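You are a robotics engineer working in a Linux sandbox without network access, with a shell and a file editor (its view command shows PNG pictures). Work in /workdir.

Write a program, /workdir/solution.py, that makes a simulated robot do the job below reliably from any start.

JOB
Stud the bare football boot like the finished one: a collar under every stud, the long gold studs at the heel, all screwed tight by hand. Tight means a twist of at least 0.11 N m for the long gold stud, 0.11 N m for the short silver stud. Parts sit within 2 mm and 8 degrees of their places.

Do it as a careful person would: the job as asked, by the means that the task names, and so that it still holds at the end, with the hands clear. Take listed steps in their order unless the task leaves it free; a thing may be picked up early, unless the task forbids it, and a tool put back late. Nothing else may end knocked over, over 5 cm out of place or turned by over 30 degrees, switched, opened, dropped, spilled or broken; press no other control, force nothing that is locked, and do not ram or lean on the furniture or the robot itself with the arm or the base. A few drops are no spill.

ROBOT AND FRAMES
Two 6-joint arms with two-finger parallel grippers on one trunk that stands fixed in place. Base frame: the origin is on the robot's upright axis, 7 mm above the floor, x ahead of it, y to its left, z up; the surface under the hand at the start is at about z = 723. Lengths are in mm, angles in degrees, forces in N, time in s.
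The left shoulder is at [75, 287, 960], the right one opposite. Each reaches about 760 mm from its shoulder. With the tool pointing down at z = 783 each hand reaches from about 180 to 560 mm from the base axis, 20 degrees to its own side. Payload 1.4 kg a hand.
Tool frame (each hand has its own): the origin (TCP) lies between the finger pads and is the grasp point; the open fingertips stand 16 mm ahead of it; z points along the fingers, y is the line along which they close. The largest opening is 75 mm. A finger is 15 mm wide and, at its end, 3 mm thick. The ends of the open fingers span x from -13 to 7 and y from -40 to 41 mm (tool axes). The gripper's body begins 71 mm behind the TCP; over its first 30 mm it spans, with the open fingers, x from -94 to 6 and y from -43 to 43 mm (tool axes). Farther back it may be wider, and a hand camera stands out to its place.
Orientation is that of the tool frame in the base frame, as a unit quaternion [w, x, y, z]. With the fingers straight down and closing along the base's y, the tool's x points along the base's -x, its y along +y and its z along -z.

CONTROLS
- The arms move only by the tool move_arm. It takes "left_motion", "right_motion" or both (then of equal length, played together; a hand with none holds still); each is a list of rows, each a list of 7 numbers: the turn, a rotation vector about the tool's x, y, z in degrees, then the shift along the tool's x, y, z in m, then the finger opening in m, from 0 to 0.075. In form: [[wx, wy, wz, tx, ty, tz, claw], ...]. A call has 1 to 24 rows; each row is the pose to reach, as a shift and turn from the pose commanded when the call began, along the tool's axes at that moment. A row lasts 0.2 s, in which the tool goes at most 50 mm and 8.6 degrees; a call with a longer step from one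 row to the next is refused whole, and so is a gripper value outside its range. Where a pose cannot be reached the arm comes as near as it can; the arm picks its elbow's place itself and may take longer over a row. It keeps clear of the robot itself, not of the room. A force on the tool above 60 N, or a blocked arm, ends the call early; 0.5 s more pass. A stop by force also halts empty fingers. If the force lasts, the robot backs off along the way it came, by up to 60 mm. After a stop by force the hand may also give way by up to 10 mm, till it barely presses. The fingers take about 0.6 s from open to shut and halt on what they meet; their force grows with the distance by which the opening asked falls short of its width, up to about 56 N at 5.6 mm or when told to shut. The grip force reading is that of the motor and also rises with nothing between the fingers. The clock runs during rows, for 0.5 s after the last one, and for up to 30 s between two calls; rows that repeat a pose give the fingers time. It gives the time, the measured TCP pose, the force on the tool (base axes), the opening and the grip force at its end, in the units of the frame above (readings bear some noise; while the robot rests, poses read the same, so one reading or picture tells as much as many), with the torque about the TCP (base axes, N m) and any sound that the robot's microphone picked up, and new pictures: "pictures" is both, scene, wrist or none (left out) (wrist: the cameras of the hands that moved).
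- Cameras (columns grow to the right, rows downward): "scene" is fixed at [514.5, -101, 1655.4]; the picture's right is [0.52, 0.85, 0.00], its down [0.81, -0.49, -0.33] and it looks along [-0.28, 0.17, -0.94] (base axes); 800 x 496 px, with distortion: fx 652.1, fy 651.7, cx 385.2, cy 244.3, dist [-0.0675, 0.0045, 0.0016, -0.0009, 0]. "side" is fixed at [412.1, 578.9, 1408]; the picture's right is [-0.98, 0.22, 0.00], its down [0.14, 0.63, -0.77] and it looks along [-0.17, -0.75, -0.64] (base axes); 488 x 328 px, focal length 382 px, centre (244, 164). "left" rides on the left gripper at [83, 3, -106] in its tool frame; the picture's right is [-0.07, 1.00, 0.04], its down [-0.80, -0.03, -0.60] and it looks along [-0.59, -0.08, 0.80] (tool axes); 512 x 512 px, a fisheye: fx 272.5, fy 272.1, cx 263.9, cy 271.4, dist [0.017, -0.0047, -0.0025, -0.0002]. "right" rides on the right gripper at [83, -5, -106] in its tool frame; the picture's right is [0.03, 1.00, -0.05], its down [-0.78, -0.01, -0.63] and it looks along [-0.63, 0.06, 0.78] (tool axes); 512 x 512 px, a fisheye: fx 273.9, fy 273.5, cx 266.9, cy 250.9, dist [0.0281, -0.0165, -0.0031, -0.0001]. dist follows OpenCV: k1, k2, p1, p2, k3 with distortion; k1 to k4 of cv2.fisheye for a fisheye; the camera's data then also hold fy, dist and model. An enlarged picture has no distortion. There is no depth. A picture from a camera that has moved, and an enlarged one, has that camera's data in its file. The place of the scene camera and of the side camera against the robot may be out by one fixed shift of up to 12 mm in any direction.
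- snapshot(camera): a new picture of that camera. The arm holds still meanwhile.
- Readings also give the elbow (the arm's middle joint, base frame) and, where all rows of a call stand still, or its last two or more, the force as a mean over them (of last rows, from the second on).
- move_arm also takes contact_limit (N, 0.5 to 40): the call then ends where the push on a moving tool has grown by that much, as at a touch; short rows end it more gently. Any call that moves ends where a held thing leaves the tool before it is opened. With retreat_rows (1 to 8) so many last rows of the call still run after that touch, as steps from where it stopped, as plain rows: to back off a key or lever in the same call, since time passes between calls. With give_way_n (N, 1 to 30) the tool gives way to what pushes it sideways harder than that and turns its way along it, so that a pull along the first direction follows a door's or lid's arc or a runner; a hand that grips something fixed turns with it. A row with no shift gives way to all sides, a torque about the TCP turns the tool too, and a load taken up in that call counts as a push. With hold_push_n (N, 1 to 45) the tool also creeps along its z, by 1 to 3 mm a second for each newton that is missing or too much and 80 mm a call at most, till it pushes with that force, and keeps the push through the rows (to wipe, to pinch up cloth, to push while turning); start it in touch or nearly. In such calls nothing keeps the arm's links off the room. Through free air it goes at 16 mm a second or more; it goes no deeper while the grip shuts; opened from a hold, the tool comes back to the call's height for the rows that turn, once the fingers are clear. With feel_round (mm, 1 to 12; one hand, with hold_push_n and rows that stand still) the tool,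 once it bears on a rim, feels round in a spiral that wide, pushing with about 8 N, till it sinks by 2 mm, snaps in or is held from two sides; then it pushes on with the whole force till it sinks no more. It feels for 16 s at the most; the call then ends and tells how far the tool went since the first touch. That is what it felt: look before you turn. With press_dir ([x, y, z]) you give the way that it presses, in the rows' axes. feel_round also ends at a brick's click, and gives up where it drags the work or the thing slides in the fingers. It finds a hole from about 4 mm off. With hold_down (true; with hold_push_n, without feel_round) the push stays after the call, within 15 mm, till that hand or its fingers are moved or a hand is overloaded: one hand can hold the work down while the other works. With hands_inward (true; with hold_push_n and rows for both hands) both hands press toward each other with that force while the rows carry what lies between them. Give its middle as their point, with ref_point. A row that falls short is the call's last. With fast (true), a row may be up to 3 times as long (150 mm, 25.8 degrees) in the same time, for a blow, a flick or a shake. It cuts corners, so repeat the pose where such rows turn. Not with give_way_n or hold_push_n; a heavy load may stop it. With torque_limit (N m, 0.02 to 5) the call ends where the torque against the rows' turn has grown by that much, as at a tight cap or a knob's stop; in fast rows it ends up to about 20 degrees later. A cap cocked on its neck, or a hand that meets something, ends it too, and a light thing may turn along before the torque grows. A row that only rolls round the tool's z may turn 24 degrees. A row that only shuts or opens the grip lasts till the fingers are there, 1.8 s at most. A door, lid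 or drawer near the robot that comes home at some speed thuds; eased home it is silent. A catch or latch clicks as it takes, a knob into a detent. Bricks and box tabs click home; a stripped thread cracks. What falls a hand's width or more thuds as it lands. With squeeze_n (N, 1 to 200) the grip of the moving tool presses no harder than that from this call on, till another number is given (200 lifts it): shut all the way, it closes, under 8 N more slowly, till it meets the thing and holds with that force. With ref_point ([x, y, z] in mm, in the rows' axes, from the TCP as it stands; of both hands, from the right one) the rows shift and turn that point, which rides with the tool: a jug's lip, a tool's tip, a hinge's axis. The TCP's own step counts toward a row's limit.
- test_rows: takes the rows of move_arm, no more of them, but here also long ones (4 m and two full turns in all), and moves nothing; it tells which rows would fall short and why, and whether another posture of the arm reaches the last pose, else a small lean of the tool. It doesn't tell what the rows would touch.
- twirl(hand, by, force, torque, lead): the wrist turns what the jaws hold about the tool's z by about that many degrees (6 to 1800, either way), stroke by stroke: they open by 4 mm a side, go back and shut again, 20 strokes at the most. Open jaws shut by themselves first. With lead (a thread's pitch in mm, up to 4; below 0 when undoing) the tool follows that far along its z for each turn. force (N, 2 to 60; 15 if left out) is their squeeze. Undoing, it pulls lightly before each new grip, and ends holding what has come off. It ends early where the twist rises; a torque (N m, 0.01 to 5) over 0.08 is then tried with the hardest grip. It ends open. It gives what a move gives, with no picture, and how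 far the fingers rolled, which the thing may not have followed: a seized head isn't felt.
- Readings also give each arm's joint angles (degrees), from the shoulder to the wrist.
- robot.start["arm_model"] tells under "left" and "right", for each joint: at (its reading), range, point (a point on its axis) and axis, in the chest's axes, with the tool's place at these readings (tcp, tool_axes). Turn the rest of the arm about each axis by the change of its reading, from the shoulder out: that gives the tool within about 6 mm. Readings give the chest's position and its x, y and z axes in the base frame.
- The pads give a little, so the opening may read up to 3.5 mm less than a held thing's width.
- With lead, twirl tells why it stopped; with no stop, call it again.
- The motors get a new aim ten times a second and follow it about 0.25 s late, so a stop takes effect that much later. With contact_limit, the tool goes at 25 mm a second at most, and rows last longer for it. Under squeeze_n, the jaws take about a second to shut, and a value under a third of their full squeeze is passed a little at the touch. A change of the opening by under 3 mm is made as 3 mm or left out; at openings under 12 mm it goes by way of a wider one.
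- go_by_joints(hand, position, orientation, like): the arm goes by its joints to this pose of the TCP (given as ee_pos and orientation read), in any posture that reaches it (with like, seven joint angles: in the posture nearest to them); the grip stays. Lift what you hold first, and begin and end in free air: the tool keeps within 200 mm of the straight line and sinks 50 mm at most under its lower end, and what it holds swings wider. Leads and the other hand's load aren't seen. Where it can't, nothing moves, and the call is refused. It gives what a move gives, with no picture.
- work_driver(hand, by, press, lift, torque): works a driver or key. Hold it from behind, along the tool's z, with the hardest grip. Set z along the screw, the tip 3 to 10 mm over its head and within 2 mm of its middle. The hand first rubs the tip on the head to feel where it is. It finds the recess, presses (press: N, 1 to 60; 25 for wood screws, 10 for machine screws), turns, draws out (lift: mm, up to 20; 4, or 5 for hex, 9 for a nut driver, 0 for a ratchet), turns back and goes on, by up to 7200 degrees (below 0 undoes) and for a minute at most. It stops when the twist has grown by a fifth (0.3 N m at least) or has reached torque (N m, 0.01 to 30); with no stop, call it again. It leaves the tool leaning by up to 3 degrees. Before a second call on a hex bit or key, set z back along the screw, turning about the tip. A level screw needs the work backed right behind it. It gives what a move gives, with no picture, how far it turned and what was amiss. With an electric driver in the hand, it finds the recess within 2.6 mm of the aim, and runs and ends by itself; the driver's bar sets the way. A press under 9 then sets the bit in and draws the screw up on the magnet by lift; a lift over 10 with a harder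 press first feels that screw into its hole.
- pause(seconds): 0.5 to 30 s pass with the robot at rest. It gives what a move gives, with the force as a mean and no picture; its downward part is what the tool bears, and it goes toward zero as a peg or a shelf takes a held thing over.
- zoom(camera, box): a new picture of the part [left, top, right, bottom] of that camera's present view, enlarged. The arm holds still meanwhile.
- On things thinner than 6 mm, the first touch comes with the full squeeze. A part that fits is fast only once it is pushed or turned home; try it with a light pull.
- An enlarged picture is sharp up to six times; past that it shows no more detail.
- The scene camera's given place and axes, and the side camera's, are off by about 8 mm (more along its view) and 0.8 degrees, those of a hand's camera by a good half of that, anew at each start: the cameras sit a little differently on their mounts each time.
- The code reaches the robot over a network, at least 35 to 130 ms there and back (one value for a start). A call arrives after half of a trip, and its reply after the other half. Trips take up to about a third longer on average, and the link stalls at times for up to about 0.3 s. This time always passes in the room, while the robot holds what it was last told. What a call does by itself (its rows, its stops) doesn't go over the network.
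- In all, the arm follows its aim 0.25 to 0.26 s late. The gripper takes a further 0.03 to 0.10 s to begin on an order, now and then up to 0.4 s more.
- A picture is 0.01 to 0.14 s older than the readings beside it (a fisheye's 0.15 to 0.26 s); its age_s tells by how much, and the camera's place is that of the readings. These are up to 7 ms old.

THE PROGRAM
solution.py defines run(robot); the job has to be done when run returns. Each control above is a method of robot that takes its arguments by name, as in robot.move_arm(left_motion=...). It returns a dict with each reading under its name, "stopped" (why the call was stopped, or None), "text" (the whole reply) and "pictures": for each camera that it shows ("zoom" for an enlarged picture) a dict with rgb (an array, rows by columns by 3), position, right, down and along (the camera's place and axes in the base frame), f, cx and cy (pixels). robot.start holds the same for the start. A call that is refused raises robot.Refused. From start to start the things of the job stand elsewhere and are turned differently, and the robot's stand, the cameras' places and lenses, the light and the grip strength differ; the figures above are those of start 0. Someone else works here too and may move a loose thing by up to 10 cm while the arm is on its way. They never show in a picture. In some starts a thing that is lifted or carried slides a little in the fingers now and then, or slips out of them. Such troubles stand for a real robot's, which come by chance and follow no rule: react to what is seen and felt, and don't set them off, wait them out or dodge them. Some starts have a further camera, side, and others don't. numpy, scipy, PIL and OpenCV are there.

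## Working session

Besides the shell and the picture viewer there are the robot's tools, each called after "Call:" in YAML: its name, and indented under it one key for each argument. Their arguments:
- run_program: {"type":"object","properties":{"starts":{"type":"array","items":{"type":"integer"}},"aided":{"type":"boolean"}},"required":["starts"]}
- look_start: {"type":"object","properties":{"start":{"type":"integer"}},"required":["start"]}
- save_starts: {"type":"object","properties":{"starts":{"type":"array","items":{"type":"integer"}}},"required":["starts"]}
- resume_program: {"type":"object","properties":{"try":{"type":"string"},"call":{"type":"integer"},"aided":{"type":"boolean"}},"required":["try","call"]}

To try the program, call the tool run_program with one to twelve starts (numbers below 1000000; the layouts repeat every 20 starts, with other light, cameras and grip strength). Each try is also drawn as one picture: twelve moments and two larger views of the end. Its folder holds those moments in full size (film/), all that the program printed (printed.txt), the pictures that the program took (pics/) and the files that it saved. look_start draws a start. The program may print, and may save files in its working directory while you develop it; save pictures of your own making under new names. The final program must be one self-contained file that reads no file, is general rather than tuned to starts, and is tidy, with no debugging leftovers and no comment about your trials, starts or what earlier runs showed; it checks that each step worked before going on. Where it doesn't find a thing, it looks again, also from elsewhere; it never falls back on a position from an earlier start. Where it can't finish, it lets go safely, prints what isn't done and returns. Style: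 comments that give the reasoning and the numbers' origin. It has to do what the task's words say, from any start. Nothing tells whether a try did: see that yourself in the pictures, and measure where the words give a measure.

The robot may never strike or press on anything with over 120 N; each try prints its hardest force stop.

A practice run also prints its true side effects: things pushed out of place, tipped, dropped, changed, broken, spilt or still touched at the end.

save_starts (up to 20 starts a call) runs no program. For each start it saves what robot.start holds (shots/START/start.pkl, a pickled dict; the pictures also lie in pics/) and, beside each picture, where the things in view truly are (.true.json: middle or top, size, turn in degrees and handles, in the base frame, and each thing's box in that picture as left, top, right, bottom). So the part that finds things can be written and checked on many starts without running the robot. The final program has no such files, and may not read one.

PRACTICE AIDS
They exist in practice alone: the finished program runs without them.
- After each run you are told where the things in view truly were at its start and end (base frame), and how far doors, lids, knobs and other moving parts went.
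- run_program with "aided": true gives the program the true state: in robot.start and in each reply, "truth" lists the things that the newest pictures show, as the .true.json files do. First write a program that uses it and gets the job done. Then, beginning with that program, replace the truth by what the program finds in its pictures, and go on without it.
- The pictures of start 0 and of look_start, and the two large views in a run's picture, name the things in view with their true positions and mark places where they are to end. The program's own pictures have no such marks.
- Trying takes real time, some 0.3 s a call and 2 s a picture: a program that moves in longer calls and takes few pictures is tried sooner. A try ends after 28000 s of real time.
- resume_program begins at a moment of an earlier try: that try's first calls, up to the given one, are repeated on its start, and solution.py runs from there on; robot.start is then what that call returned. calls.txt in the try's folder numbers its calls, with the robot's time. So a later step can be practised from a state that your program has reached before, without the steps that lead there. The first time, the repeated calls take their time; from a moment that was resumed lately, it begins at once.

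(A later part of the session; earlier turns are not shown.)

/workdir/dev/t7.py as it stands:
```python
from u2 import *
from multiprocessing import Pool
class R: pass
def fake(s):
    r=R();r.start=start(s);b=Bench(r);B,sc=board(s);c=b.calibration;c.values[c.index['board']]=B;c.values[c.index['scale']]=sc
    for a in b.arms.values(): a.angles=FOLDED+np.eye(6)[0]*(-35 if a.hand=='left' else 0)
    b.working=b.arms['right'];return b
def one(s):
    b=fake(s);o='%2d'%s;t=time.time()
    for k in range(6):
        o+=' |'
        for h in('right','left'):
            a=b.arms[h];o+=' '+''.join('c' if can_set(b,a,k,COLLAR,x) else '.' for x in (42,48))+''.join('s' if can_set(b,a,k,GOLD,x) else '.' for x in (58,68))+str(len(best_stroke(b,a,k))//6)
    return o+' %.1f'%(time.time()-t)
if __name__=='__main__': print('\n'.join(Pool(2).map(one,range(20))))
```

```bash
cd /workdir && cat dev/src/85_handling* dev/src/95_job* dev/src/65_parts*
```

```text
# ---------------------------------------------------------------------------------------------
# Taking parts up and putting them down
# ---------------------------------------------------------------------------------------------

CARRYING_SQUEEZE = 24  # N


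def gripping(arm, shape):
    """Whether the fingers have closed on such a part across its axis. The pads give by 1 to 2 mm."""
    return 14 < arm.gap < 19 if shape is COLLAR else HEX_FLATS - 2.2 < arm.gap < HEX_CORNERS + 0.5


def examine(bench, part):
    """Looks closely at a loose part and gives it as it is now."""
    seen, evidence = recognise(bench.look(part.waist), part.shape, part.waist, 8)
    #P P('  examine', part.shape.name, evidence, seen.waist - part.waist, part.axis, seen.axis)
    back = bench.working.angles
    if evidence < 2 * SEEN and bench.get_in_sight(part.waist):  # a finger or the rack may hide it from here
        again = recognise(bench.look(part.waist), part.shape, part.waist, 12)
        seen, evidence = max((seen, evidence), again, key=lambda find: find[1])
        #P P('  again', again[1], again[0].waist - part.waist, again[0].axis)
        bench.travel(bench.working, back)
    if evidence < SEEN:
        bench.loose.remove(part)
        bench.phantoms.append(part)
        raise Setback(f"a {part.shape.name} is no longer where it was seen")
    if part in STOCK and norm(seen.waist - part.waist) < 2.5:
        return part
    bench.loose[bench.loose.index(part)] = seen
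    return seen


def close_in(bench, grasp, socket):
    """Goes over the part and looks at it, till the grasp planned for what it sees is the one at hand.
    Gives None if this hand cannot get at it after all."""
    for _ in range(4):
        #P P(' grasp', grasp.arm.hand, grasp.part.shape.name, grasp.part.waist, 'cost', grasp.cost, 'gap', grasp.gap, 'yaw', yaw_of(level_axes(grasp.grip)[:, 0]), 'tilt', np.degrees(np.arcsin(-grasp.grip[2, 0])), grasp.direct)
        bench.approach(grasp.grip, [grasp.part], grasp.gap)
        earlier, part = grasp, examine(bench, grasp.part)
        grasp = choose_grasp(bench, [grasp.arm], [part], socket, like=earlier.grip)
        if not grasp and norm(part.waist - earlier.part.waist) < 2:
            return earlier._replace(part=part, direct=False)
        if not grasp or norm(step_between(earlier.grip, grasp.grip)) < 9:
            return grasp
    raise Setback(f"it is not clear how a {grasp.part.shape.name} lies")


def come_down(bench, grip, part):
    """Takes the hand the last way to a grip frame round a part, lining it up before the fingertips pass it."""
    arm, axes, relative = bench.working, level_axes(grip), inverse(part.frame) @ grip
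    halfway = 15 * unit(place_of(arm.grip) - place_of(grip))
    # Once the fingertips touch the floor they stick, so they are lined up again just above it.
    for short, pace, tolerance in ((halfway, 0.3, [1.5, 1, 2, 3, 3, 3]), (2 * Z, 0.15, [0.5, 0.8, 0.8, 2, 2, 3])):
        arm.glide(shift(short) @ part.frame @ relative, pace)
        bench.look(part.waist)
        arm.settle(shift(short) @ part.frame @ relative, tolerance, axes, tries=9)
    if arm.settle(part.frame @ relative, [0.9, 1.2, 0.55, 2, 2, 3], axes, tries=8) > 3.5:
        raise Setback("the fingers did not get down to their place")


def pick_up(bench, grasp):
    arm, part = grasp.arm, grasp.part
    bench.misses.append(grasp.grip)
    come_down(bench, grasp.grip, part)
    arm.set_fingers(0, CARRYING_SQUEEZE)
    #P P('  closed', arm.gap, arm.reply[arm.hand + '_grip_force'], step_between(grasp.grip, arm.grip))
    if arm.gap < 4 or (grasp.direct and not gripping(arm, part.shape)):
        arm.set_fingers(grasp.gap)
        raise Setback(f"the fingers did not get hold of a {part.shape.name}")
    bench.misses.pop()
    bench.loose.remove(part)
    bench.held = as_held(part, arm.grip)
    if stance(part) == 0:
        arm.glide(shift((THREAD_LENGTH + 3) * Z) @ arm.grip, 0.15)  # straight off its peg or out of its hole
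    bench.withdraw(arm)


def check_grip(bench):
    if bench.working.gap < 4:
        name, bench.held = bench.held.shape.name, None
        raise Setback(f"a {name} slipped out of the fingers")


def see_held(bench):
    """Takes the hand's bearings and measures how the part sits in the fingers, where it may have slid
    or swung. Gives the picture."""
    check_grip(bench)
    arm, picture = bench.working, bench.look(place_of(bench.carried.frame))
    part, side = bench.carried, arm.grip[:3, 1]
    ahead = unit(np.cross(side, np.cross(part.waist - place_of(picture.frame), side)))
    axes, fits = np.c_[ahead, side, np.cross(ahead, side)], []
    # The pads bear on a stud's flats or on its corners. A swing has to explain the picture clearly
    # better than none, since an outline looks much the same from above and from below.
    for swings, trust in (([0], 1), ([8, 16, 26, 38], 0.85), ([-8, -16, -26, -38], 0.85)):
        swing, spin = grid(swings, [0] if part.shape is COLLAR else [0, 30])
        frames = pose(about(side, swing), part.waist) @ shift(-part.waist) @ part.frame @ pose(about(Z, spin))
        _, guess, moved = picture.best_match([Thing(part.shape, frame) for frame in frames], 6)
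        fit = picture.fit(picture.slid(guess, moved, ahead), [1, 0.5, 1, 1, 1 if trust == 1 else 4, 3], axes)
        fits.append((trust * picture.evidence(fit), fit))
    seen = max(fits, key=lambda pair: pair[0])[1]
    #P P('    held', np.array([f[0] for f in fits]), (step_between(part.frame @ shift(4 * Z), seen.frame @ shift(4 * Z)).reshape(2, 3) @ axes).ravel()[:5], 'gap', arm.gap)
    if picture.evidence(seen) < SEEN or not gripping(arm, part.shape):
        raise Setback(f"the {part.shape.name} no longer sits well in the fingers")
    bench.held = Thing(part.shape, inverse(arm.grip) @ seen.frame)
    return picture


def set_aside(bench, socket):
    """Puts the held part down where it is easier to take."""
    check_grip(bench)
    arm, grip = bench.working, resting_place(bench, socket)
    #P P(' aside', place_of(grip), yaw_of(level_axes(grip)[:, 0]))
    bench.approach(grip, [bench.held])
    check_grip(bench)
    arm.glide(shift(4 * Z) @ grip, 0.25)
    bench.look(bench.carried.waist)
    arm.settle(grip, [4, 4, 0.6, 3, 3, 3], tries=6)
    bench.loose.append(bench.carried)
    bench.held = None
    arm.set_fingers(arm.gap + 14)
    bench.withdraw(arm)


def fetch(bench, socket, shape):
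    """Ends with a part of that kind in a hand that can set it on the socket."""
    for _ in range(6):
        if not any(part.shape is shape for part in bench.loose):
            search_by_hand(bench, shape)
        parts = [part for part in bench.loose if part.shape is shape]
        parts = list(filter(on_a_socket, parts)) or parts  # one that was left there is in the way
        if not parts:
            raise Setback(f"no loose {shape.name} is to be seen")
        grasp = choose_grasp(bench, [bench.working, bench.other(bench.working)], parts, socket)
        grasp = grasp or grasp_neighbour(bench, parts)
        if not grasp:
            raise Setback(f"no hand can get at a {shape.name}")
        known = grasp.arm in bench.surveyed  # if not, the plan is made anew with the arm as it truly is
        bench.take_up(grasp.arm)
        grasp = known and close_in(bench, grasp, socket)
        if grasp:
            pick_up(bench, grasp)
            if grasp.direct:
                return
            set_aside(bench, socket)
    raise Setback(f"no {shape.name} could be taken the right way round")


# ---------------------------------------------------------------------------------------------
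# The job
# ---------------------------------------------------------------------------------------------

NAMES = [f"{row} {place}" for row in ("far", "near") for place in ("heel", "middle", "toe")]
PATIENCE = 6  # setbacks at one step before it is left undone


def take_stock(bench):
    """Gets the hands out of the way and finds the board and the loose parts."""
    arm = bench.working or bench.arms["right"]
    if arm.gap < 4:
        bench.held = None
    if not bench.held and arm.opening == 0:
        arm.set_fingers(OPEN)
    bench.take_up(arm)
    search_from_above(bench)


def do_step(bench, socket, shape, setbacks):
    if (socket, shape) not in bench.fitted:
        # A part that is still in the hand gets a second try if its hold will do; after that it is taken afresh.
        held = bench.held
        if held and not (held.shape is shape and setbacks % 2 and ease(bench, bench.working, socket, shape, hold_of(held))):
            set_aside(bench, socket)
        if not bench.held:
            fetch(bench, socket, shape)
        fit_part(bench, socket, shape)
    if shape is not COLLAR:
        twist = screw_down(bench, socket)
        check_seat(bench, socket)
        bench.tight.add(socket)
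        print(f"{NAMES[socket]}: {shape.name} on its collar, twisted with {twist:.2f} N m")


def steps_left(bench):
    """Collars before studs, and far sockets first, so that the hand need not reach over a stud."""
    order = np.argsort(-norm(SOCKETS - bench.shoulder(bench.arms["right"])))
    return ([(socket, COLLAR) for socket in order if (socket, COLLAR) not in bench.fitted]
            + [(socket, STUDS[socket]) for socket in order if socket not in bench.tight])


def do_job(bench):
    setbacks, up_to_date = Counter(), False
    while True:
        steps = [(socket, shape) for socket, shape in steps_left(bench)
                 if setbacks[socket, shape] < PATIENCE and (shape is COLLAR or (socket, COLLAR) in bench.fitted)]
        if not steps:
            return
        try:
            #P P('STEP', steps[0][0], steps[0][1].name, 'time', bench.arms['right'].reply['time'])
            if not up_to_date:
                take_stock(bench)
            do_step(bench, *steps[0], setbacks[steps[0]])
            up_to_date = True
        except (Setback, bench.robot.Refused) as trouble:
            print(f"{NAMES[steps[0][0]]}: {trouble}")
            #P P('SETBACK', trouble); LIMIT(sum(setbacks.values()))
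            setbacks[steps[0]] += 1
            up_to_date = False


def stand_clear(bench):
    """Puts down what is still held, lets go and folds the arms."""
    arm = bench.working
    try:
        if bench.held and arm.gap > 4:
            set_aside(bench, 0)
        arm.set_fingers(OPEN)
        bench.park(arm)
    except (Setback, bench.robot.Refused) as trouble:
        print(f"The {arm.hand} hand is not back at rest: {trouble}")


def run(robot):
    bench = Bench(robot)
    try:
        bench.begin()
        do_job(bench)
    except (Setback, robot.Refused) as trouble:
        print(trouble)
    if bench.working:
        stand_clear(bench)
    undone = [f"{NAMES[socket]} {shape.name}" for socket, shape in steps_left(bench)]
    print("Not done: " + ", ".join(undone) if undone else "All six studs are on their collars and tight.")
# ---------------------------------------------------------------------------------------------
# Recognising loose parts
# ---------------------------------------------------------------------------------------------

# What a part can lie on, from the top down.
FLOORS = np.vstack([BOOT[:3], BOOT[:3] + TO_FINISHED, RACK, STAND[0], STAND[0] + TO_FINISHED, BOARD, TABLE])
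SEEN = 10  # mm of evidence; a whole part in plain view gives 20 to 70


def floor_hits(eye, ray, height):
    """The places where a line of sight passes at that height over a floor."""
    hits = eye + np.outer(FLOORS[:, 2] + FLOORS[:, 5] + height - eye[2], ray / min(ray[2], -1e-3))
    room = distances(hits - (height - 1) * Z, FLOORS)
    real = (room.diagonal() < 2) & (room.min(1) > 0) & ((hits - eye) @ ray > 0)
    return np.unique(hits[real], axis=0) if real.any() else hits[-1:]


def set_on(shape, point=(0, 0, 0)):
    """A part as it stands on a socket at that point, before any turn."""
    return Thing(shape, shift(point + (0 if shape is COLLAR else BUSH.top + THREAD_LENGTH) * Z))


def on_a_socket(part):
    return norm(set_on(part.shape, SOCKETS).waist - part.waist).min() < 12


def resting(shape, rotation, eye, ray, point):
    """The part so turned, with its waist on a line of sight: on a peg, in the rack or on a socket if
    there is one, and else on the floor that brings it nearest to the point."""
    part = Thing(shape, pose(rotation))
    hits = floor_hits(eye, ray, part.waist[2] - part.corners[:, 2].min())
    waist = hits[norm(hits - point).argmin()]
    seats = np.vstack([(PEGS if shape is COLLAR else RACK_HOLES) + part.waist, set_on(shape, SOCKETS).waist])
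    seated = eye + np.outer((seats[:, 2] - eye[2]) / ray[2], ray)
    if part.axis[2] > 0.9 and norm(seats - seated).min() < 6:
        waist = seated[norm(seats - seated).argmin()]
    return Thing(shape, pose(rotation, waist - part.waist))


def has_its_colour(picture, part, if_hidden=False):
    """Whether the picture has the part's colour where the part should show. Red against blue is about 1
    for silver, 2 for the wooden rack and over 2.5 for the others; on the way from red to yellow, a
    collar's hue is at 0.2 to 0.5 and gold's at 0.5 to 0.8."""
    angles, heights = grid(np.arange(0, 360, 30), np.linspace(1, part.shape.top - 1, 7))
    inside = carry(part.frame, about(Z, angles) @ X * (6.5 if part.shape is COLLAR else 4) + np.outer(heights, Z))
    shown = picture.shows(inside, part)
    if shown.mean() < 0.3:
        return if_hidden
    red, green, blue = np.median(picture.colours(picture.pixels(inside[shown])), axis=0) + 4
    hue = (green - blue) / max(red - blue, 1)
    if part.shape is COLLAR:
        return red > 2 * blue and red > 1.35 * green and hue < 0.58
    return red > 2.5 * blue and hue > 0.47 if part.shape is GOLD else red < 1.7 * blue


def recognise(picture, shape, point, radius):
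    """The part that best explains the picture, resting in any way within radius mm of a point, and
    the evidence for it."""
    eye = place_of(picture.frame)
    ray = unit(point - eye)
    spins = [0] if shape is COLLAR else [0, 12, 24, 36, 48]
    best = (Thing(shape, shift(point)), 0.0)
    # By the edge of the board or of the boot's stand, either end of a stud may lie up on that step.
    by_step = shape is not COLLAR and np.abs(distances(np.r_[point[:2], -20], np.array([BOARD, STAND[0]]))).min() < 19
    lying = itertools.product((90, 110, 67) if by_step else [90], np.arange(0, 360, 7.5).reshape(6, -1))
    for lean, yaws in ((0, spins), (180, spins), *lying):
        guesses = [resting(shape, about(Z, yaw) @ about(Y, lean), eye, ray, point) for yaw in yaws]
        _, guess, moved = picture.best_match(guesses, radius)
        guess = resting(shape, axes_of(guess.frame), eye, picture.rays(picture.pixels(guess.waist) + moved)[0], point)
        if has_its_colour(picture, guess):
            part = picture.fit(guess, [1, 1, 0.1, 0.5, 0.5, 5])
            best = max(best, (part, picture.evidence(part) * (0.85 if lean % 90 else 1)), key=lambda pair: pair[1])
    return best
```

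```bash
cd /workdir && cat dev/src/70_bench* dev/src/75_search*
```

```text
# ---------------------------------------------------------------------------------------------
# The bench: both arms, the cameras and what is known of the things
# ---------------------------------------------------------------------------------------------

FOLDED = np.array([0.0, -28, 110, 68, 90, 0])  # the hand drawn in, 15 cm above the boots
STUDS = [GOLD, SILVER, SILVER] * 2  # for each socket: the first of either row is at the heel
FINISHED_COLLARS = [Thing(COLLAR, shift(at)) for at in FINISHED_SOCKETS]
FINISHED_STUDS = [Thing(shape, shift(at + COLLAR.top * Z)) for shape, at in zip(STUDS, FINISHED_SOCKETS)]
BOOT_SCREENS = [Thing(Shape("boot", [block((45, 101), (-250, -35), (112, 143))]), shift(y * Y)) for y in (0, 305)]
SCREENS = [*BOOT_SCREENS, Thing(Shape("rack", [block((-95, -70), (-301, -38), (0, 11))]), pose()), *FINISHED_STUDS]
STOCK = [Thing(COLLAR, shift(at)) for at in PEGS]
BOTH_FINGERS = Shape("finger", [block((-60, 5), (-38, 38), (-70, 3))])
FINGER_ROOTS = Shape("finger", [block((-60, 3), (-60, 60), (-40, -17))])


def attitude(yaw, tilt):
    """The hand's axes: heading that way on the board, with the fingers swung forward from straight
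    down by the tilt. Its camera then looks level at a tilt of 52 degrees, and straight down at -38."""
    return about(Z, yaw) @ about(Y, 180 - np.asarray(tilt))


def level_axes(grip):
    """Ahead, to the left and up, for a hand whose fingers close level."""
    side = unit(grip[:3, 1] * [1, 1, 0])
    return np.c_[np.cross(side, Z), side, Z]


class Bench:
    def __init__(self, robot):
        self.robot, self.random = robot, np.random.default_rng(0)
        self.calibration = Calibration(robot.start)
        self.arms = {hand: Arm(robot, hand, self.calibration) for hand in HANDS}
        self.lenses = {name: Picture(robot.start["pictures"][name]) for name in (*HANDS, "scene")}
        self.fixed_marks = FINISHED_COLLARS + [Thing(RACK_HOLE, shift(at)) for at in RACK_HOLES]
        self.bushes = [Thing(BUSH, shift(at)) for at in SOCKETS]
        self.loose = list(STOCK)  # as last seen
        self.fitted = {}  # by socket and shape
        self.tight = set()  # the sockets that are done
        self.phantoms = []  # parts that a closer look did not bear out
        self.misses = []  # grip frames at which taking a part did not work out
        self.held = None  # the part in the working hand, in its grip frame
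        self.working, self.surveyed = None, []

    @property
    def things(self):
        return self.loose + list(self.fitted.values())

    @property
    def on_boot(self):
        return self.bushes + list(self.fitted.values())

    @property
    def sockets(self):
        return np.array([place_of(bush.frame) for bush in self.bushes])

    @property
    def carried(self):
        """The held part, in the board's frame."""
        return Thing(self.held.shape, self.working.grip @ self.held.frame)

    # Looking

    def angles_of(self, name):
        return self.arms[name].angles if name in HANDS else None

    def lens(self, name):
        """The camera's whole view as it stands now, to tell where things will show."""
        self.lenses[name].frame = self.calibration.camera(name, self.angles_of(name))
        return self.lenses[name]

    def picture(self, name, point=None, radius=0):
        """A new picture: the whole view, or one enlarged to so many millimetres round a point."""
        lens = self.lens(name)
        if point is None:
            picture = Picture(self.robot.snapshot(camera=name)["pictures"][name])
        else:
            half = lens.size * np.clip(radius * lens.grain(point) / lens.size[1], 1 / 12, 0.4)
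            middle = np.clip(lens.pixels(point), half, lens.size - half)
            window = np.rint(np.r_[middle - half, middle + half]).astype(int).tolist()
            picture = Picture(self.robot.zoom(camera=name, box=window)["pictures"]["zoom"])
        picture.frame = lens.frame
        picture.screens = (SCREENS + self.things + ([self.carried] if self.held else [])
                           + [finger for arm in self.arms.values() for finger in arm.fingers()])
        return picture

    def in_view(self, arm, posture, points):
        """Which points the hand's camera would show from above, well inside its picture and past the fingers."""
        lens = self.lenses[arm.hand]
        lens.frame = self.calibration.camera(arm.hand, posture)
        lens.screens = [*BOOT_SCREENS, Thing(BOTH_FINGERS, self.calibration.grip(arm.hand, posture))]
        ways = unit(points - place_of(lens.frame))
        return lens.shows(points) & (ways @ lens.frame[:3, 2] > 0.68) & (ways[:, 2] < -0.35)

    def marks(self):
        """The things whose places are known: those of the board itself, and collars on pegs and bushes."""
        return (self.fixed_marks + [part for part in self.loose if part in STOCK]
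                + [thing for thing in self.on_boot if thing.shape in (BUSH, COLLAR)])

    def orange_marks(self):
        return np.array([mark.middle for mark in self.marks() if mark.shape is COLLAR])

    def take_bearings(self, name, picture):
        """Corrects the calibration by the known marks in a picture; gives those that were seen."""
        calibration, angles, seen = self.calibration, self.angles_of(name), {}
        reach = 22 if name == "scene" else 9  # half way to the next mark, from above and from aslant
        for mark in self.marks():
            if picture.holds(mark.middle[None])[0]:
                doubt = calibration.doubt(name, angles, mark.middle, mark in self.on_boot)
                pixel = picture.sight(mark, min(reach, 1.5 + 3 * doubt))
                if pixel is not None:
                    seen[mark] = pixel
        if seen:
            points, pixels = np.array([mark.middle for mark in seen]), np.array(list(seen.values()))
            play = np.array([0.15 if mark in self.things else 0.07 for mark in seen])
            calibration.learn_marks(name, angles, picture, points, pixels, np.hypot(0.2, play * picture.grain(points)),
                                    [mark in self.on_boot for mark in seen])
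        slide = calibration.boot() @ shift(SOCKETS[0]) @ inverse(self.bushes[0].frame)
        for thing in self.on_boot:
            thing.frame = slide @ thing.frame
        return list(seen)

    def missing(self, picture, seen):
        """How many marks too few of the board, or of the boot, were seen. Nine in ten collars and
        bushes are made out where they show from above, so each that was makes up for two that were not."""
        tally = Counter()
        for mark in self.marks():
            from_above = unit(place_of(picture.frame) - mark.middle)[2] > 0.1 and mark.shape is not RACK_HOLE
            plain = from_above and picture.shows(mark.corners, mark).mean() > 0.8
            tally[mark in self.on_boot] += -2 if mark in seen else plain
        return max(tally.values())

    def look(self, point):
        """Takes the working hand's bearings and gives its close view of a point."""
        hand, picture = self.working.hand, self.picture(self.working.hand)
        #P g = self.working.grip
        for slide, allowed in ((0.1, 1), (2, 3)):  # things creep as the hand works, and slide farther at a knock
            self.calibration.loosen("board", slide)
            self.calibration.loosen("boot", 2 * slide)
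            seen = self.take_bearings(hand, picture)
            #P P('    look', len(seen), 'missing', self.missing(picture, seen), step_between(g, self.working.grip)[:3], 'boot', self.calibration.get('boot'))
            if self.missing(picture, seen) <= allowed:
                picture = self.picture(hand, point)
                self.take_bearings(hand, picture)
                return picture
        raise Setback("the board or the boot is not where it was")

    def find_board(self, name):
        picture = self.picture(name)
        return (self.calibration.find_board(name, self.angles_of(name), picture, self.orange_marks())
                and len(self.take_bearings(name, picture)) >= 6)

    # Getting about

    def other(self, arm):
        return self.arms["left" if arm.hand == "right" else "right"]

    def space(self, arm, gap=None, ignoring=()):
        things = [thing for thing in self.things if thing not in ignoring]
        held = self.held if arm is self.working and self.held not in ignoring else None
        other = self.other(arm)
        posture = FOLDED if other is self.working else other.angles  # it will have made way
        return Space(arm, gap or arm.gap, held, things, other, posture)

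    def withdraw(self, arm):
        """Gets the hand slowly out of a tight place, past whatever stands between its fingers."""
        if self.space(arm).hand_room(arm.grip[None])[0] < Space.SLOW_ROOM:
            between = [thing for thing in self.things if norm(thing.waist - place_of(arm.grip)) < 12]
            goal = shift(self.space(arm, ignoring=between).way_out(arm.grip[None])[0][0]) @ arm.grip
            if np.isfinite(arm.solve(goal, spare=-1)).all():
                arm.glide(goal, 0.25)

    def travel(self, arm, angles, gap=None):
        """Goes to a posture, opening or closing the fingers to a gap on the way."""
        self.withdraw(arm)
        if gap:
            arm.opening = gap * self.calibration.scale
        arm.follow(self.space(arm, max(gap or 0, arm.gap)).route(angles, self.random))

    def approach(self, grip, ignoring, gap=None):
        """Takes the working hand to the open place from which it can get to a grip frame."""
        way = self.space(self.working, gap, ignoring).way_out(grip[None])[0][0]
        self.travel(self.working, self.working.path(shift(way) @ grip), gap)

    def get_in_sight(self, point):
        """Takes the working hand to where a point shows just beyond its fingertips, from near and
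        from above. Gives whether there is such a place."""
        arm, places = self.working, point + self.random.uniform([-160, -140, 50], [40, 140, 220], (1500, 3))
        postures = arm.solve(pose(attitude(*self.random.uniform([-90, -30], [90, 40], (1500, 2)).T), places), spare=4)
        postures = postures[self.space(arm).room(postures) > 25]
        eyes = self.calibration.camera(arm.hand, postures)
        seen, steepness = carry(inverse(eyes), point), unit(place_of(eyes) - point)[:, 2]
        merit = unit(seen) @ unit(np.array([0, -0.35, 1])) - norm(seen) / 1000 + steepness / 4
        for posture in postures[np.argsort(-merit)]:
            if self.in_view(arm, posture, point + 12 * np.array([X, -X, Y, -Y])).all():
                self.travel(arm, posture)
                return True
        return False

    def park(self, arm):
        """Folds the arm and swings it outward, as far as the wall leaves room."""
        places = FOLDED + np.outer([-50, -35, -20, -10, 0], np.eye(6)[0])
        place = places[np.minimum(self.space(arm).room(places), 25).argmax()]
        if np.abs(place - arm.angles).max() > 3:
            self.travel(arm, place)

    def take_up(self, arm):
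        """Makes this the arm that works; the other one keeps out of its way."""
        if self.working is not arm:
            self.park(self.other(arm))
            self.working = arm
        if arm not in self.surveyed:
            self.survey(arm)

    def shoulder(self, arm):
        return place_of(self.calibration.on_board(shift(arm.chain.points[0])))

    def heading(self, arm, points):
        """The direction from the arm's shoulder to the points, as a yaw."""
        return yaw_of(points - self.shoulder(arm))

    def begin(self):
        """Draws both hands out of the scene camera's view and finds the board."""
        for arm in self.arms.values():
            if arm.measured[2, 3] < 980:  # beside the boots: straight up first
                arm.follow([arm.chain.solve(shift([-15, 0, 80]) @ arm.measured)], 0.6)
            arm.take_pose(arm.chain.forward(FOLDED))
        for arm in self.arms.values():
            arm.send([FOLDED] * 3)
        if not self.find_board("scene"):
            self.look_round()

    def look_round(self):
        """Finds the board with a hand, from high over the boots."""
        for swing, arm in itertools.product((20, 35, 0), self.arms.values()):
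            arm.follow([FOLDED, FOLDED + [swing, 22, -18, 12, 0, 0]])
            found = self.find_board(arm.hand)
            arm.follow([FOLDED])
            if found:
                return
        raise Setback("the board with the boots was not found")

    def next_view(self, arm, grips, early):
        """The posture that the calibration is least sure of, among those in which it can take its bearings,
        and whether that has to be by the pattern of the collars: outlines are only found within some mm."""
        postures = arm.solve(self.random.permutation(grips), spare=4)
        postures = postures[self.space(arm, 64).room(postures) > (40 if early else 25)]
        points = np.array([mark.middle for mark in self.marks()])
        shown = np.array([self.in_view(arm, posture, points) for posture in postures])
        collars = shown @ np.int32([mark.shape is COLLAR for mark in self.marks()])
        by_pattern = np.argsort(-np.minimum(collars, 12 if early else 9), kind="stable")[:12]
        postures = postures[np.r_[by_pattern, np.nonzero(shown.sum(1) >= 10)[0][:30]]]
        ahead = carry(self.calibration.grip(arm.hand, postures), 60 * Z)
        doubts = np.array([self.calibration.doubt(arm.hand, *view) for view in zip(postures, ahead)])
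        best = (doubts * ((doubts < 3.5) | (np.arange(len(doubts)) < len(by_pattern)))).argmax()
        #P P('  view', postures[best].round(), doubts[best], np.median(doubts), self.in_view(arm, postures[best], points).sum())
        return postures[best], doubts[best] >= 3.5

    def survey(self, arm):
        """Calibrates an arm: looks at the board from eight postures, and four times at the fingertips."""
        places = self.random.uniform([-220, -300, 190], [100, 280, 320], (2500, 3))
        yaws = self.heading(arm, places) + self.random.uniform(-95, 95, len(places))
        grips = pose(attitude(yaws, self.random.uniform(-30, 45, len(places))), places)
        views = fingers = 0
        self.calibration.begin_survey()
        for attempt in range(20):
            posture, by_pattern = self.next_view(arm, grips, views < 2)
            self.travel(arm, posture, (64, 22)[attempt % 2])
            grips = grips[norm(step_between(arm.grip, grips)) > 50]  # no view is taken twice
            if by_pattern:
                views += self.find_board(arm.hand)
            else:
                views += len(self.take_bearings(arm.hand, self.picture(arm.hand))) >= 6
            if fingers < 4:
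                fingers += self.see_fingertips(arm)
            #P P('   views', views, fingers)
            if views >= 8 and fingers >= 4:
                self.surveyed.append(arm)
                self.calibration.end_survey(arm.hand)
                #P P('SURVEY', arm.hand, attempt, 'scale', self.calibration.scale * 100, 'board', self.calibration.get('board'), 'eye', self.calibration.get(arm.hand), 'fr', arm.friction.mean(0))
                return
        raise Setback(f"the {arm.hand} hand's camera did not make out the board and its fingertips")

    def see_fingertips(self, arm):
        """Measures where the hand's camera sits against its fingertips."""
        picture = self.picture(arm.hand, carry(arm.grip, -6 * Z), arm.gap / 2 + 18)
        picture.screens = [Thing(FINGER_ROOTS, arm.grip)]
        tips = arm.fingers(detail=1)
        corners = np.array([place_of(tip.frame) for tip in tips])
        seen = [picture.sight(tip, 12) for tip in tips]
        if any(pixel is None for pixel in seen):
            return False
        moves = np.array([pixel - picture.pixels(tip.middle) for pixel, tip in zip(seen, tips)])
        points = np.outer(list(FINGERS), Y) * arm.width / 2
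        self.calibration.learn_fingers(arm.hand, picture, points, picture.pixels(corners) + moves)
        return True


# ---------------------------------------------------------------------------------------------
# Searching the bench for the loose parts
# ---------------------------------------------------------------------------------------------

NEEDED = {COLLAR: 6, GOLD: 2, SILVER: 4}


def lacking(bench):
    """The kinds of which some part is not accounted for."""
    shapes = [part.shape for part in bench.things + [bench.held] if part]
    return [shape for shape, count in NEEDED.items() if shapes.count(shape) < count]


def scan(bench, name):
    """Looks closely at each small unknown thing that a camera sees, and takes the likeliest for
    the parts that are lacking."""
    whole = bench.picture(name)
    bench.take_bearings(name, whole)
    eye, views, finds = place_of(whole.frame), [], []

    def unknown(point):
        known = np.array([thing.middle for thing in bench.things + bench.bushes + FINISHED_COLLARS + FINISHED_STUDS])
        return norm(np.cross(known - eye, unit(point - eye))).min() > 11

    def credit(part, evidence):
        refuted = sum(other.shape is part.shape and norm(other.waist - part.waist) < 6 for other in bench.phantoms)
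        return evidence / 2 ** refuted

    rays = [whole.rays(pixel)[0] for pixel in whole.corner_spots(0.7 if name == "scene" else 1.3)[:150]]
    for ray, point in ((ray, point) for ray in rays for point in floor_hits(eye, ray, 6)):
        if not (-225 < point[0] < 230 and -480 < point[1] < 400 and ray @ whole.frame[:3, 2] > 0.7
                and whole.grain(point) > 0.55 and whole.shows(point[None])[0] and unknown(point)):
            continue
        around = point + 20 * np.array([X, -X, Y, -Y])
        view = next((view for view in views if view.holds(around).all()), None)
        if view is None:
            view = bench.picture(name, point, 35)
            views.append(view)
        finds += [recognise(view, shape, point, 14) for shape in lacking(bench)]
    for part, evidence in sorted(finds, key=lambda find: -credit(*find)):
        if credit(part, evidence) > SEEN and unknown(part.middle) and part.shape in lacking(bench):
            bench.loose.append(part)
            #P P('  found', name, part.shape.name, part.waist, part.axis, evidence)


def search_from_above(bench):
    """Finds the board and the loose parts anew with the scene camera."""
    for arm in bench.arms.values():
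        bench.park(arm)
    bench.calibration.loosen("board", 1)
    bench.calibration.loosen("boot", 2)
    sure = bench.calibration.doubt("scene", None, PEGS[0]) < 8
    if not (sure and len(bench.take_bearings("scene", bench.picture("scene"))) >= 8 or bench.find_board("scene")):
        bench.look_round()
        return
    bench.loose = [part for part in bench.loose if on_a_socket(part)
                   and has_its_colour(bench.picture("scene", part.waist, 35), part, if_hidden=True)]
    view = bench.picture("scene", PEGS.mean(0), 80)
    for collar in STOCK:
        part, evidence = recognise(view, COLLAR, collar.waist, 2)
        if evidence > 3 * SEEN and norm(view.pixels(part.waist) - view.pixels(collar.waist)) < 2.5 * view.grain(part.waist):
            bench.loose.append(collar)
    scan(bench, "scene")


def search_by_hand(bench, shape):
    """Takes a hand's camera round the boots, which hide some of the board from above, till it finds
    a part of that kind."""
    for x, y in ((40, -280), (10, -150), (30, -10), (-140, -280), (-140, -80), (0, 130), (60, -390), (-140, 150)):
        point = np.array([x, y, 0.0])
        arm = min(bench.arms.values(), key=lambda arm: norm(bench.shoulder(arm) - point) - 250 * (arm in bench.surveyed))
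        bench.take_up(arm)
        if bench.get_in_sight(point):
            scan(bench, arm.hand)
        if any(part.shape is shape for part in bench.loose):
            return
```

```bash
cd /workdir && cat dev/src/20_shapes* dev/src/60_space*; cat dev/t10.py dev/t8.py dev/sub.py dev/build.py
```

```text
# ---------------------------------------------------------------------------------------------
# The work as a model. The board's frame has its origin in the middle of the board's top, X away
# from the robot and Y to its left. All things share one size factor, which is measured anew
# each time; lengths in this frame are those of a board 620 mm long. The figures come from
# photogrammetry with the hand cameras.
# ---------------------------------------------------------------------------------------------


class Solid:
    """A convex body: its faces hide things, and its edges are what a picture shows of it."""

    def __init__(self, corners):
        hull = ConvexHull(corners)
        face, corner = np.nonzero(hull.neighbors > np.arange(len(hull.neighbors))[:, None])
        sides = hull.equations[np.c_[face, hull.neighbors[face, corner]]]
        flatness = (sides[:, 0, :3] * sides[:, 1, :3]).sum(1)
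        real = flatness < 0.99999
        self.ends = hull.points[hull.simplices[face[:, None], (corner[:, None] + [1, 2]) % 3]][real]
        self.sides, self.sharp = sides[real], flatness[real] < 0.87
        self.planes = np.unique(hull.equations.round(5), axis=0)

    def edges(self, eye, spacing, creases):
        """Evenly spread points on the edges that the eye sees, and the way outward across them."""
        facing = self.sides @ np.r_[eye, 1] > 0
        seen = (facing[:, 0] != facing[:, 1]) | (facing.all(1) & self.sharp & creases)
        start, along = self.ends[seen, 0], self.ends[seen, 1] - self.ends[seen, 0]
        across = np.cross(along, unit(start - eye))
        across[(across * self.sides[seen, :, :3].sum(1)).sum(1) < 0] *= -1
        marks = np.r_[0, np.cumsum(norm(across))]
        spots = np.arange(spacing / 2, marks[-1], spacing)
        edge = np.searchsorted(marks, spots) - 1
        share = (spots - marks[edge]) / norm(across[edge])
        return start[edge] + share[:, None] * along[edge], unit(across[edge])

    def hides(self, eye, points, grown):
        """Which points' lines of sight pass through the body, once it has grown by so much."""
        near = points @ self.planes[:, :3].T + self.planes[:, 3] - grown
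        rise = self.planes @ np.r_[eye, 1] - grown - near + 1e-12
        enter = np.where(rise < 0, -near / rise, 0).max(1)
        leave = np.where(rise > 0, -near / rise, 1).min(1)
        return np.maximum(enter, 0) < leave


def lathe(profile, sides=32):
    """A turned body about z from (radius, height) pairs; with six sides, a corner lies along x."""
    spokes = about(Z, np.arange(sides) * 360 / sides) @ X
    return Solid(np.vstack([radius * spokes + height * Z for radius, height in profile]))


def block(xs, ys, zs):
    return Solid(np.array(list(itertools.product(xs, ys, zs)), float))


class Shape:
    """Solids that make one thing. Its tone weighs red, green and blue so that it stands out
    bright; bare metal mirrors its surroundings and has none, but shows its creases."""

    def __init__(self, name, solids, tone=None, spacing=1.5):
        self.name, self.solids, self.tone, self.spacing = name, solids, tone, spacing
        self.corners = np.unique(np.vstack([solid.ends.reshape(-1, 3) for solid in solids]), axis=0)
        self.bottom, self.top = self.corners[:, 2].min(), self.corners[:, 2].max()
        self.middle = (self.corners.min(0) + self.corners.max(0)) / 2
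        self.radius = norm(self.corners - self.middle).max()


ORANGE, BRASS, DARK = np.float32([[1, -1.2, 0], [0.75, 0, -1], [-0.4, -0.4, -0.2]])
HEX_FLATS, HEX_CORNERS, HEX_LENGTH, THREAD_LENGTH = 12.1, 14.0, 7.8, 9.0


def stud_shape(name, height):
    """A stud stands along z; its origin lies in the face of the hexagon that meets the collar."""
    return Shape(name, [lathe([(HEX_CORNERS / 2, 0), (HEX_CORNERS / 2, HEX_LENGTH)], 6),
                        lathe([(5.5, 7), (5.98, HEX_LENGTH - 0.1), (5.05, height - 1.2), (4.5, height - 0.35), (3.7, height)]),
                        lathe([(2.35, -THREAD_LENGTH), (2.35, 1)])])


def finger_shapes(side):
    """A whole finger, and the outline of its tip with the rubber pad, about the pad's corner."""
    def solid(rows):
        return Solid(np.array([(x, side * y, z) for xs, ys, z in rows for x in xs for y in ys], float))

    whole = solid([((0, -13.5), (0, 3.2), 0.5), ((11, -59), (0, 12), -55)])
    pad = solid([((0, -13.5), (0.1, 2), 0), ((1.5, -30.5), (0, 2), -20)])
    back = solid([((0, -13.5), (1.5, 2.5), 0.9), ((0, -13.5), (1.05, 3.0), 0), ((2.5, -13.5), (1.05, 5.4), -20)])
    return Shape("finger", [whole]), Shape("fingertip", [pad, back], DARK, 0.15)


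GOLD, SILVER = stud_shape("long gold stud", 17.6), stud_shape("short silver stud", 12.6)
BORE = lathe([(5.0, -0.01), (5.0, 8.86)])  # only its rims show, on the collar's faces
COLLAR = Shape("collar", [lathe([(9.2, 0), (9.2, 4.0), (8.0, 8.85)]), BORE], ORANGE)
BUSH = Shape("bush", [lathe([(4.7, 0), (4.7, 3.5), (4.0, 4.1)])], BRASS, 0.8)
RACK_HOLE = Shape("hole", [lathe([(2.8, -0.01), (2.8, 0)])], DARK, 0.7)
FINGERS = {side: finger_shapes(side) for side in (1, -1)}

TABLE_Z = -8.7
SOCKETS = np.array([[72.9 + side * half, y, 149.1] for side in (1, -1)
                    for half, y in ((20.85, -52.0), (29.1, -173.8), (26.2, -221.95))])
SINK = 0.5  # a loose collar beds so far into its socket
FINISHED_SOCKETS = SOCKETS + 305.0 * Y
PEGS = np.array([[x, 14.3 + 53.2 * k, 6.0] for x in (-104.55, -51.35) for k in range(3)])
RACK_HOLES = np.array([[-82.5, -58.3 - 44.5 * k, 12.0] for k in range(6)])


class Thing:
    """A shape at a pose in the board's frame."""

    def __init__(self, shape, frame):
        self.shape, self.frame = shape, frame

    @property
    def middle(self):
        return carry(self.frame, self.shape.middle)

    @property
    def axis(self):
        return self.frame[:3, 2]

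    @property
    def waist(self):
        """The middle of what the fingers hold: of a stud's hexagon, or of a collar."""
        return carry(self.frame, 4.0 * Z)

    @property
    def corners(self):
        """Its outermost points. A stud bears on things 30 degrees round from the flats that show."""
        return carry(self.frame @ pose(about(Z, 30)), self.shape.corners)


# ---------------------------------------------------------------------------------------------
# Keeping clear of things
# ---------------------------------------------------------------------------------------------


def box(xs, ys, zs, rounding=0.0):
    """An upright obstacle as one row: middle, half sizes, the radius of its upright edges."""
    bounds = np.array([xs, ys, zs], float)
    return np.r_[bounds.mean(1), np.ptp(bounds, axis=1) / 2 - [rounding, rounding, 0], rounding]


def post(point, radius, low, high):
    return np.r_[point[:2], (low + high) / 2, 0, 0, (high - low) / 2, radius]


def distances(points, boxes):
    """From each point to each box; below zero inside."""
    beyond = np.abs(points[..., None, :] - boxes[:, :3]) - boxes[:, 3:6]
    across = (np.hypot(np.maximum(beyond[..., 0], 0), np.maximum(beyond[..., 1], 0))
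              + np.minimum(np.maximum(beyond[..., 0], beyond[..., 1]), 0) - boxes[:, 6])
    return (np.hypot(np.maximum(across, 0), np.maximum(beyond[..., 2], 0))
            + np.minimum(np.maximum(across, beyond[..., 2]), 0))


BOARD = box((-140.5, 140.5), (-309.5, 309.5), (-40, 0), 8)
RACK = box((-95.5, -69.5), (-302, -37), (-40, 12))
TABLE = box((-260, 900), (-900, 900), (-300, TABLE_Z))
BOOT = np.array([box((35, 111), (-165, -17), (66, 146), 34), box((24, 122), (-247, -120), (90, 146), 46),
                 box((37, 109), (-274, -190), (106, 146), 35), *(post(at, 11.5, 140, at[2]) for at in SOCKETS)])
STAND = np.array([box((19, 127), (-216, -28), (-40, 9), 16), post([73, -75], 26, 0, 90)])
TO_FINISHED = np.r_[0, 305.0, np.zeros(5)]
BARE_BOOT = np.vstack([BOOT, STAND, *(post(socket, 4.7, 140, socket[2] + BUSH.top) for socket in SOCKETS)])
FIXTURES = np.vstack([
    TABLE, BOARD, RACK, BOOT + TO_FINISHED, STAND + TO_FINISHED,
    *(post(socket, 9.2, 140, socket[2] + COLLAR.top + GOLD.top) for socket in FINISHED_SOCKETS),
    *(post(peg, 7, 0, 11) for peg in PEGS),
    box((-2000, 2000), (-1200, -590), (-900, 2000)),  # the wall beside the table
    box((190, 900), (-900, 900), (300, 2000))])  # the cabinet over it
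# In the base frame: the zones round the shoulder plate, its pole and the arms' feet that the robot keeps out of.
TRUNK = np.array([box((-300, 177), (-460, 460), (0, 872)), box((-300, 60), (-90, 90), (0, 2000)),
                  post([60, 300], 100, 0, 960), post([60, -300], 100, 0, 960)])


def hand_balls(gap):
    """Balls that cover the hand, in the grip frame: rows of x, y, z and radius."""
    balls = []
    # A finger's sections: how far back, its two edges and its thickness there.
    for z, near, far, thick in ((0, 0, -13.5, 3), (-6, 0.8, -19, 4), (-14, 1.8, -26, 5), (-24, 3, -35, 6),
                                (-37, 5, -47, 8), (-52, 9, -62, 14), (-61, 9, -78, 16), (-68, 9, -97, 18)):
        for x in np.linspace(near, far, int((near - far) / (5 - z / 4)) + 2):
            balls += [(x, side * (gap / 2 + y), z, 0) for side in (1, -1) for y in (0, thick)]
    balls += [(x, y, -100, 18) for x in (-87, -62, -37, -12) for y in (-36, -12, 12, 36)]  # the body
    balls += [(-50, 0, z, 34) for z in (-135, -165, -195)]  # its motor
    balls += [(x, 0, -133, 8) for x in range(0, 80, 12)] + [(87, 0, -133, 17)]  # the camera on its stalk
    balls = np.array(balls, float)
    balls[:, 3] += 0.025 * norm(balls[:, :3])  # the hand may lean by a degree and a half
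    return balls


class Space:
    """The room that one arm has among the fixtures, the loose things and the other arm."""

    TRAVEL_ROOM = 16  # a moving arm strays up to 10 mm from its path
    SLOW_ROOM = 8  # and half of that as it eases in and out
    LEAST_ROOM = 1.5  # guided by its camera, the hand is good to a millimetre

    def __init__(self, arm, gap, held, things, other, posture):
        self.arm, self.calibration = arm, arm.calibration
        boxes = [FIXTURES, np.c_[carry(self.calibration.boot(), BARE_BOOT[:, :3]), BARE_BOOT[:, 3:]]]
        for thing in things:
            for solid in thing.shape.solids:
                corners = carry(thing.frame, solid.ends.reshape(-1, 3))
                low, high = corners.min(0), corners.max(0)
                boxes.append(post((low + high) / 2, norm((corners - (low + high) / 2)[:, :2]).max(), low[2], high[2]))
        self.boxes = np.vstack(boxes).astype(np.float32)
        self.hand = hand_balls(gap * self.calibration.scale) / self.calibration.scale
        if held:
            self.hand = np.vstack([self.hand, *([*carry(held.frame, z * Z), 3] for z in (held.shape.bottom + 3, 3))])
        outer, grip = hand_balls(other.width)[::4] / self.calibration.scale, self.calibration.grip(other.hand, posture)
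        self.other = np.vstack([self.arm_balls(other, posture), np.c_[carry(grip, outer[:, :3]), outer[:, 3] + 25]])

    def arm_balls(self, arm, angles):
        """Balls along the upper arm, the forearm and the wrist."""
        _, points, _ = arm.chain.links(angles + self.calibration.bend(arm.hand, angles))
        joints = carry(self.calibration.on_board(pose()), points / self.calibration.scale)
        shares = [(1, 0), (1, 0.3), (1, 0.6), (2, 0), (2, 0.25), (2, 0.5), (2, 0.75), (3, 0), (4, 0), (5, 0)]
        middles = np.stack([joints[..., k, :] * (1 - part) + joints[..., min(k + 1, 5), :] * part
                            for k, part in shares], -2)
        return np.concatenate([middles, np.full(middles.shape[:-1] + (1,), 52.0)], -1)

    @staticmethod
    def room_among(points, radii, boxes):
        room = np.full(len(points), 60.0)
        low, high = points.min(1) - radii.max(), points.max(1) + radii.max()
        for row in boxes:
            half = row[3:6] + [row[6], row[6], 0]
            near = np.maximum(low - row[:3] - half, row[:3] - half - high).max(1) < room
            if near.any():
                room[near] = np.minimum(room[near], (distances(points[near], row[None])[..., 0] - radii).min(1))
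        return room

    def hand_room(self, grips):
        """The gap between the hand and the nearest thing, for each of the grip frames."""
        # The fingertips are meant to come down to the floor, so they count as 3 mm higher.
        points = carry(grips, self.hand[:, :3]) + np.outer(np.interp(self.hand[:, 2], [-14, 0], [0, 3]), Z)
        return self.room_among(np.float32(points), np.float32(self.hand[:, 3]), self.boxes)

    def room(self, angles):
        """The gap between the whole arm and the nearest thing, for each row of joint angles."""
        room, real = np.full(len(angles), -np.inf), np.isfinite(angles[:, 0])
        if real.any():
            grips, limbs = self.calibration.grip(self.arm.hand, angles[real]), self.arm_balls(self.arm, angles[real])
            coarse = self.hand[(self.hand[:, 3] > 8) | (self.hand[:, 2] == 0)]
            points = np.concatenate([limbs[..., :3], carry(grips, coarse[:, :3])], 1)
            radii = np.r_[limbs[0, :, 3], coarse[:, 3]]
            counted = np.r_[limbs[0, :, 3], coarse[:, 3] * (coarse[:, 0] < 0)]  # the robot takes the camera for a point
            on_base = carry(self.calibration.on_base(pose()), points * self.calibration.scale)
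            to_other = norm(points[:, :, None] - self.other[:, :3]) - radii[:, None] - self.other[:, 3]
            to_own = norm(points[:, 8:, None] - points[:, None, :3]) - radii[8:, None] - 72  # hand to upper arm
            room[real] = np.min([self.hand_room(grips), self.room_among(limbs[..., :3], limbs[0, :, 3], self.boxes),
                                 self.room_among(on_base[:, 5:], counted[5:], TRUNK),
                                 to_other.min((1, 2)) - 15, to_own.min((1, 2))], 0)
        return room

    def passable(self, start, goal, needed):
        count = int(np.abs(goal - start) @ [9, 9, 7, 4, 4, 2] / 14) + 2  # mm a degree, so a test each 14 mm at most
        return self.room(np.linspace(start, goal, count)).min() >= needed

    def route(self, goal, random):
        """Joint angles to go through to the goal: straight if that is clear, else by way of two
        random trees that grow from both ends till they meet."""
        start = self.arm.angles
        needed = min(self.TRAVEL_ROOM, self.room(np.array([start, goal])).min() - 1)
        if self.passable(start, goal, needed):
            return [goal]
        trees = [[[start]], [[goal]]]
        for attempt in range(1500):
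            grown, facing = trees[attempt % 2], trees[1 - attempt % 2]
            guess = start + (goal - start) * random.random() + random.normal([0, -12, -5, 0, 0, 0], 10 + attempt / 20)
            guess = np.clip(guess, self.arm.chain.low + [6, 6, 30, 6, 20, 6], self.arm.chain.high - [6, 6, 25, 6, 20, 6])
            branch = min(grown, key=lambda path: norm(path[-1] - guess))
            guess = branch[-1] + (guess - branch[-1]) * min(1, 35 / norm(guess - branch[-1]))
            if not self.passable(branch[-1], guess, needed):
                continue
            grown.append(branch + [guess])
            partner = min(facing, key=lambda path: norm(path[-1] - guess))
            if self.passable(guess, partner[-1], needed):
                path = (grown[-1] + partner[::-1])[::-1 if attempt % 2 else 1]
                for k in range(len(path) - 2, 0, -1):
                    if self.passable(path[k - 1], path[k + 1], needed):
                        del path[k]
                return path[1:]
        raise Setback(f"no clear way was found for the {self.arm.hand} arm")

    def way_out(self, grips):
        """For each grip frame, the best short straight shift that gets the hand into the open, and
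        the room that it has there."""
        best, shifts = np.full(len(grips), -np.inf), np.tile(20 * Z, (len(grips), 1))
        tight = np.minimum(self.hand_room(grips), 3) - 0.5
        for back, out in ((0, 0), (1, 0), (0, 1), (0, 2.5)):
            open_ = np.nonzero(best < self.TRAVEL_ROOM)[0]
            way = 36 * unit(Z - back * grips[open_, :3, 2] - out * X)
            room = self.room(self.arm.solve(shift(way) @ grips[open_]))
            for share in (0.15, 0.5):
                room[self.hand_room(shift(share * way) @ grips[open_]) < tight[open_] + 4 * share] = -np.inf
            better = room > best[open_]
            best[open_[better]], shifts[open_[better]] = room[better], way[better]
            if (best >= self.TRAVEL_ROOM).all():
                break
        return shifts, best

    def access(self, grips, spare=2):
        """The room at each grip frame that the arm can get to from the open; 0 for the others."""
        angles, free = np.full((len(grips), 6), np.nan), self.hand_room(grips) > self.LEAST_ROOM
        if free.any():
            angles[free] = self.arm.solve(grips[free], spare)
        room = self.room(angles)
        free = room > self.LEAST_ROOM
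        for posture in self.arm.balked:
            free &= np.abs(angles - posture).max(1) > 6
        if free.any():
            free[free] = self.way_out(grips[free])[1] > self.SLOW_ROOM
        return np.where(free, room, 0)


from t7 import *
import lib
old=Arm.solve
def one(s):
    b=fake(s);o='%2d'%s
    for k in range(6): b.fitted[k,COLLAR]=Thing(COLLAR,shift(SOCKETS[k]))
    for lim in (30,44,52):
        def solve(a,g,spare=0):
            q=old(a,g,spare);return np.where(q[...,2:3]>lim+spare,q,np.nan)
        Arm.solve=solve;o+=' |'
        for h in ('right','left'):
            a=b.arms[h];o+=' '
            for k in range(6):
                o+=str(1*any(can_set(b,a,k,COLLAR,t-10) for t in SETTING_TILTS[0])+2*any(can_set(b,a,k,GOLD,t) for t in SETTING_TILTS[0])+4*any(can_set(b,a,k,GOLD,t) for t in SETTING_TILTS[90]))
    return o
if __name__=='__main__': print('\n'.join(Pool(2).map(one,range(20))))
from t7 import *
import lib
def studs(s):
    B,sc=board(s);Bi=inverse(nudge(pose(),B));out=[]
    for t in truth(s):
        if not t['name'].endswith('stud'): continue
        sh=GOLD if 'gold' in t['name'] else SILVER;R=about(Z,t['yaw']-90-B[5])@about(Y,t['tilt']);c=carry(Bi,t['centre'])/sc
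        p=Thing(sh,pose(R,c-R@sh.middle))
        if t['tilt']==90: p.frame[2,3]=6.05+(0 if c[2]>2 else TABLE_Z)
        out.append((p,t['centre']))
    return out
def one(s):
    b=fake(s);S=studs(s);b.loose+=[p for p,_ in S];o=''
    for p,c in S+[(p,carry(b.calibration.on_base(pose()),p.waist)) for p in STOCK]:
        g=[best_grasp(b,b.arms[h],p,holds_for(p)) for h in('right','left')]
        if not any(x and x.cost<125 for x in g): o+='%2d %s %s base %s axis %.0f lean %.0f  %s\n'%(s,p.shape.name[:6],p.waist.round(),np.round(c[:2]),yaw_of(p.axis),np.degrees(np.arccos(p.axis[2])),[x and (round(x.cost),int(x.gap),round((yaw_of(level_axes(x.grip)[:,0])-yaw_of(p.axis))%360),round(np.degrees(np.arcsin(-x.grip[2,0])))) for x in g])
    return o+('' if len(S)==6 else f'{s}: {len(S)} studs\n')
if __name__=='__main__':
    if len(sys.argv)>1: lib.TRUNK[0]=box((-300,float(sys.argv[1])),(-460,460),(0,float(sys.argv[2])))
    print(''.join(Pool(2).map(one,range(20))))
def sub(f,a,b):
    f='/workdir/dev/'+(f if '/' in f or not f[0].isdigit() else 'src/'+[n for n in __import__('os').listdir('/workdir/dev/src') if n.startswith(f)][0])
    s=open(f).read();assert s.count(a)==1,(f,s.count(a),a);open(f,'w').write(s.replace(a,b))
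def cut(f,a,b,new):
    import glob;f=glob.glob(f'/workdir/dev/src/{f}*')[0];s=open(f).read();assert s.count(a)==1,a;i=s.index(a);j=s.index(b,i) if b else len(s);open(f,'w').write(s[:i]+new+s[j:])
import sys,glob,re
# usage: build.py final -> clean solution.py ; build.py dev [extra files] -> traced solution.py ; build.py lib -> only dev/lib.py
src=''.join(open(f).read() for f in sorted(glob.glob('/workdir/dev/src/*.py')))
clean=re.sub(r'(?m)^ *#P .*\n','',src).rstrip()+'\n'
open('/workdir/dev/lib.py','w').write(clean)
if sys.argv[1]=='final': open('/workdir/solution.py','w').write(clean)
if sys.argv[1]=='dev':
    dev=re.sub(r'(?m)^( *)#P ',r'\1',src).replace('def run(robot)','def main(robot)')
    open('/workdir/solution.py','w').write(dev+''.join(open(f).read() for f in ['/workdir/dev/rec.py']+sys.argv[2:]))
```

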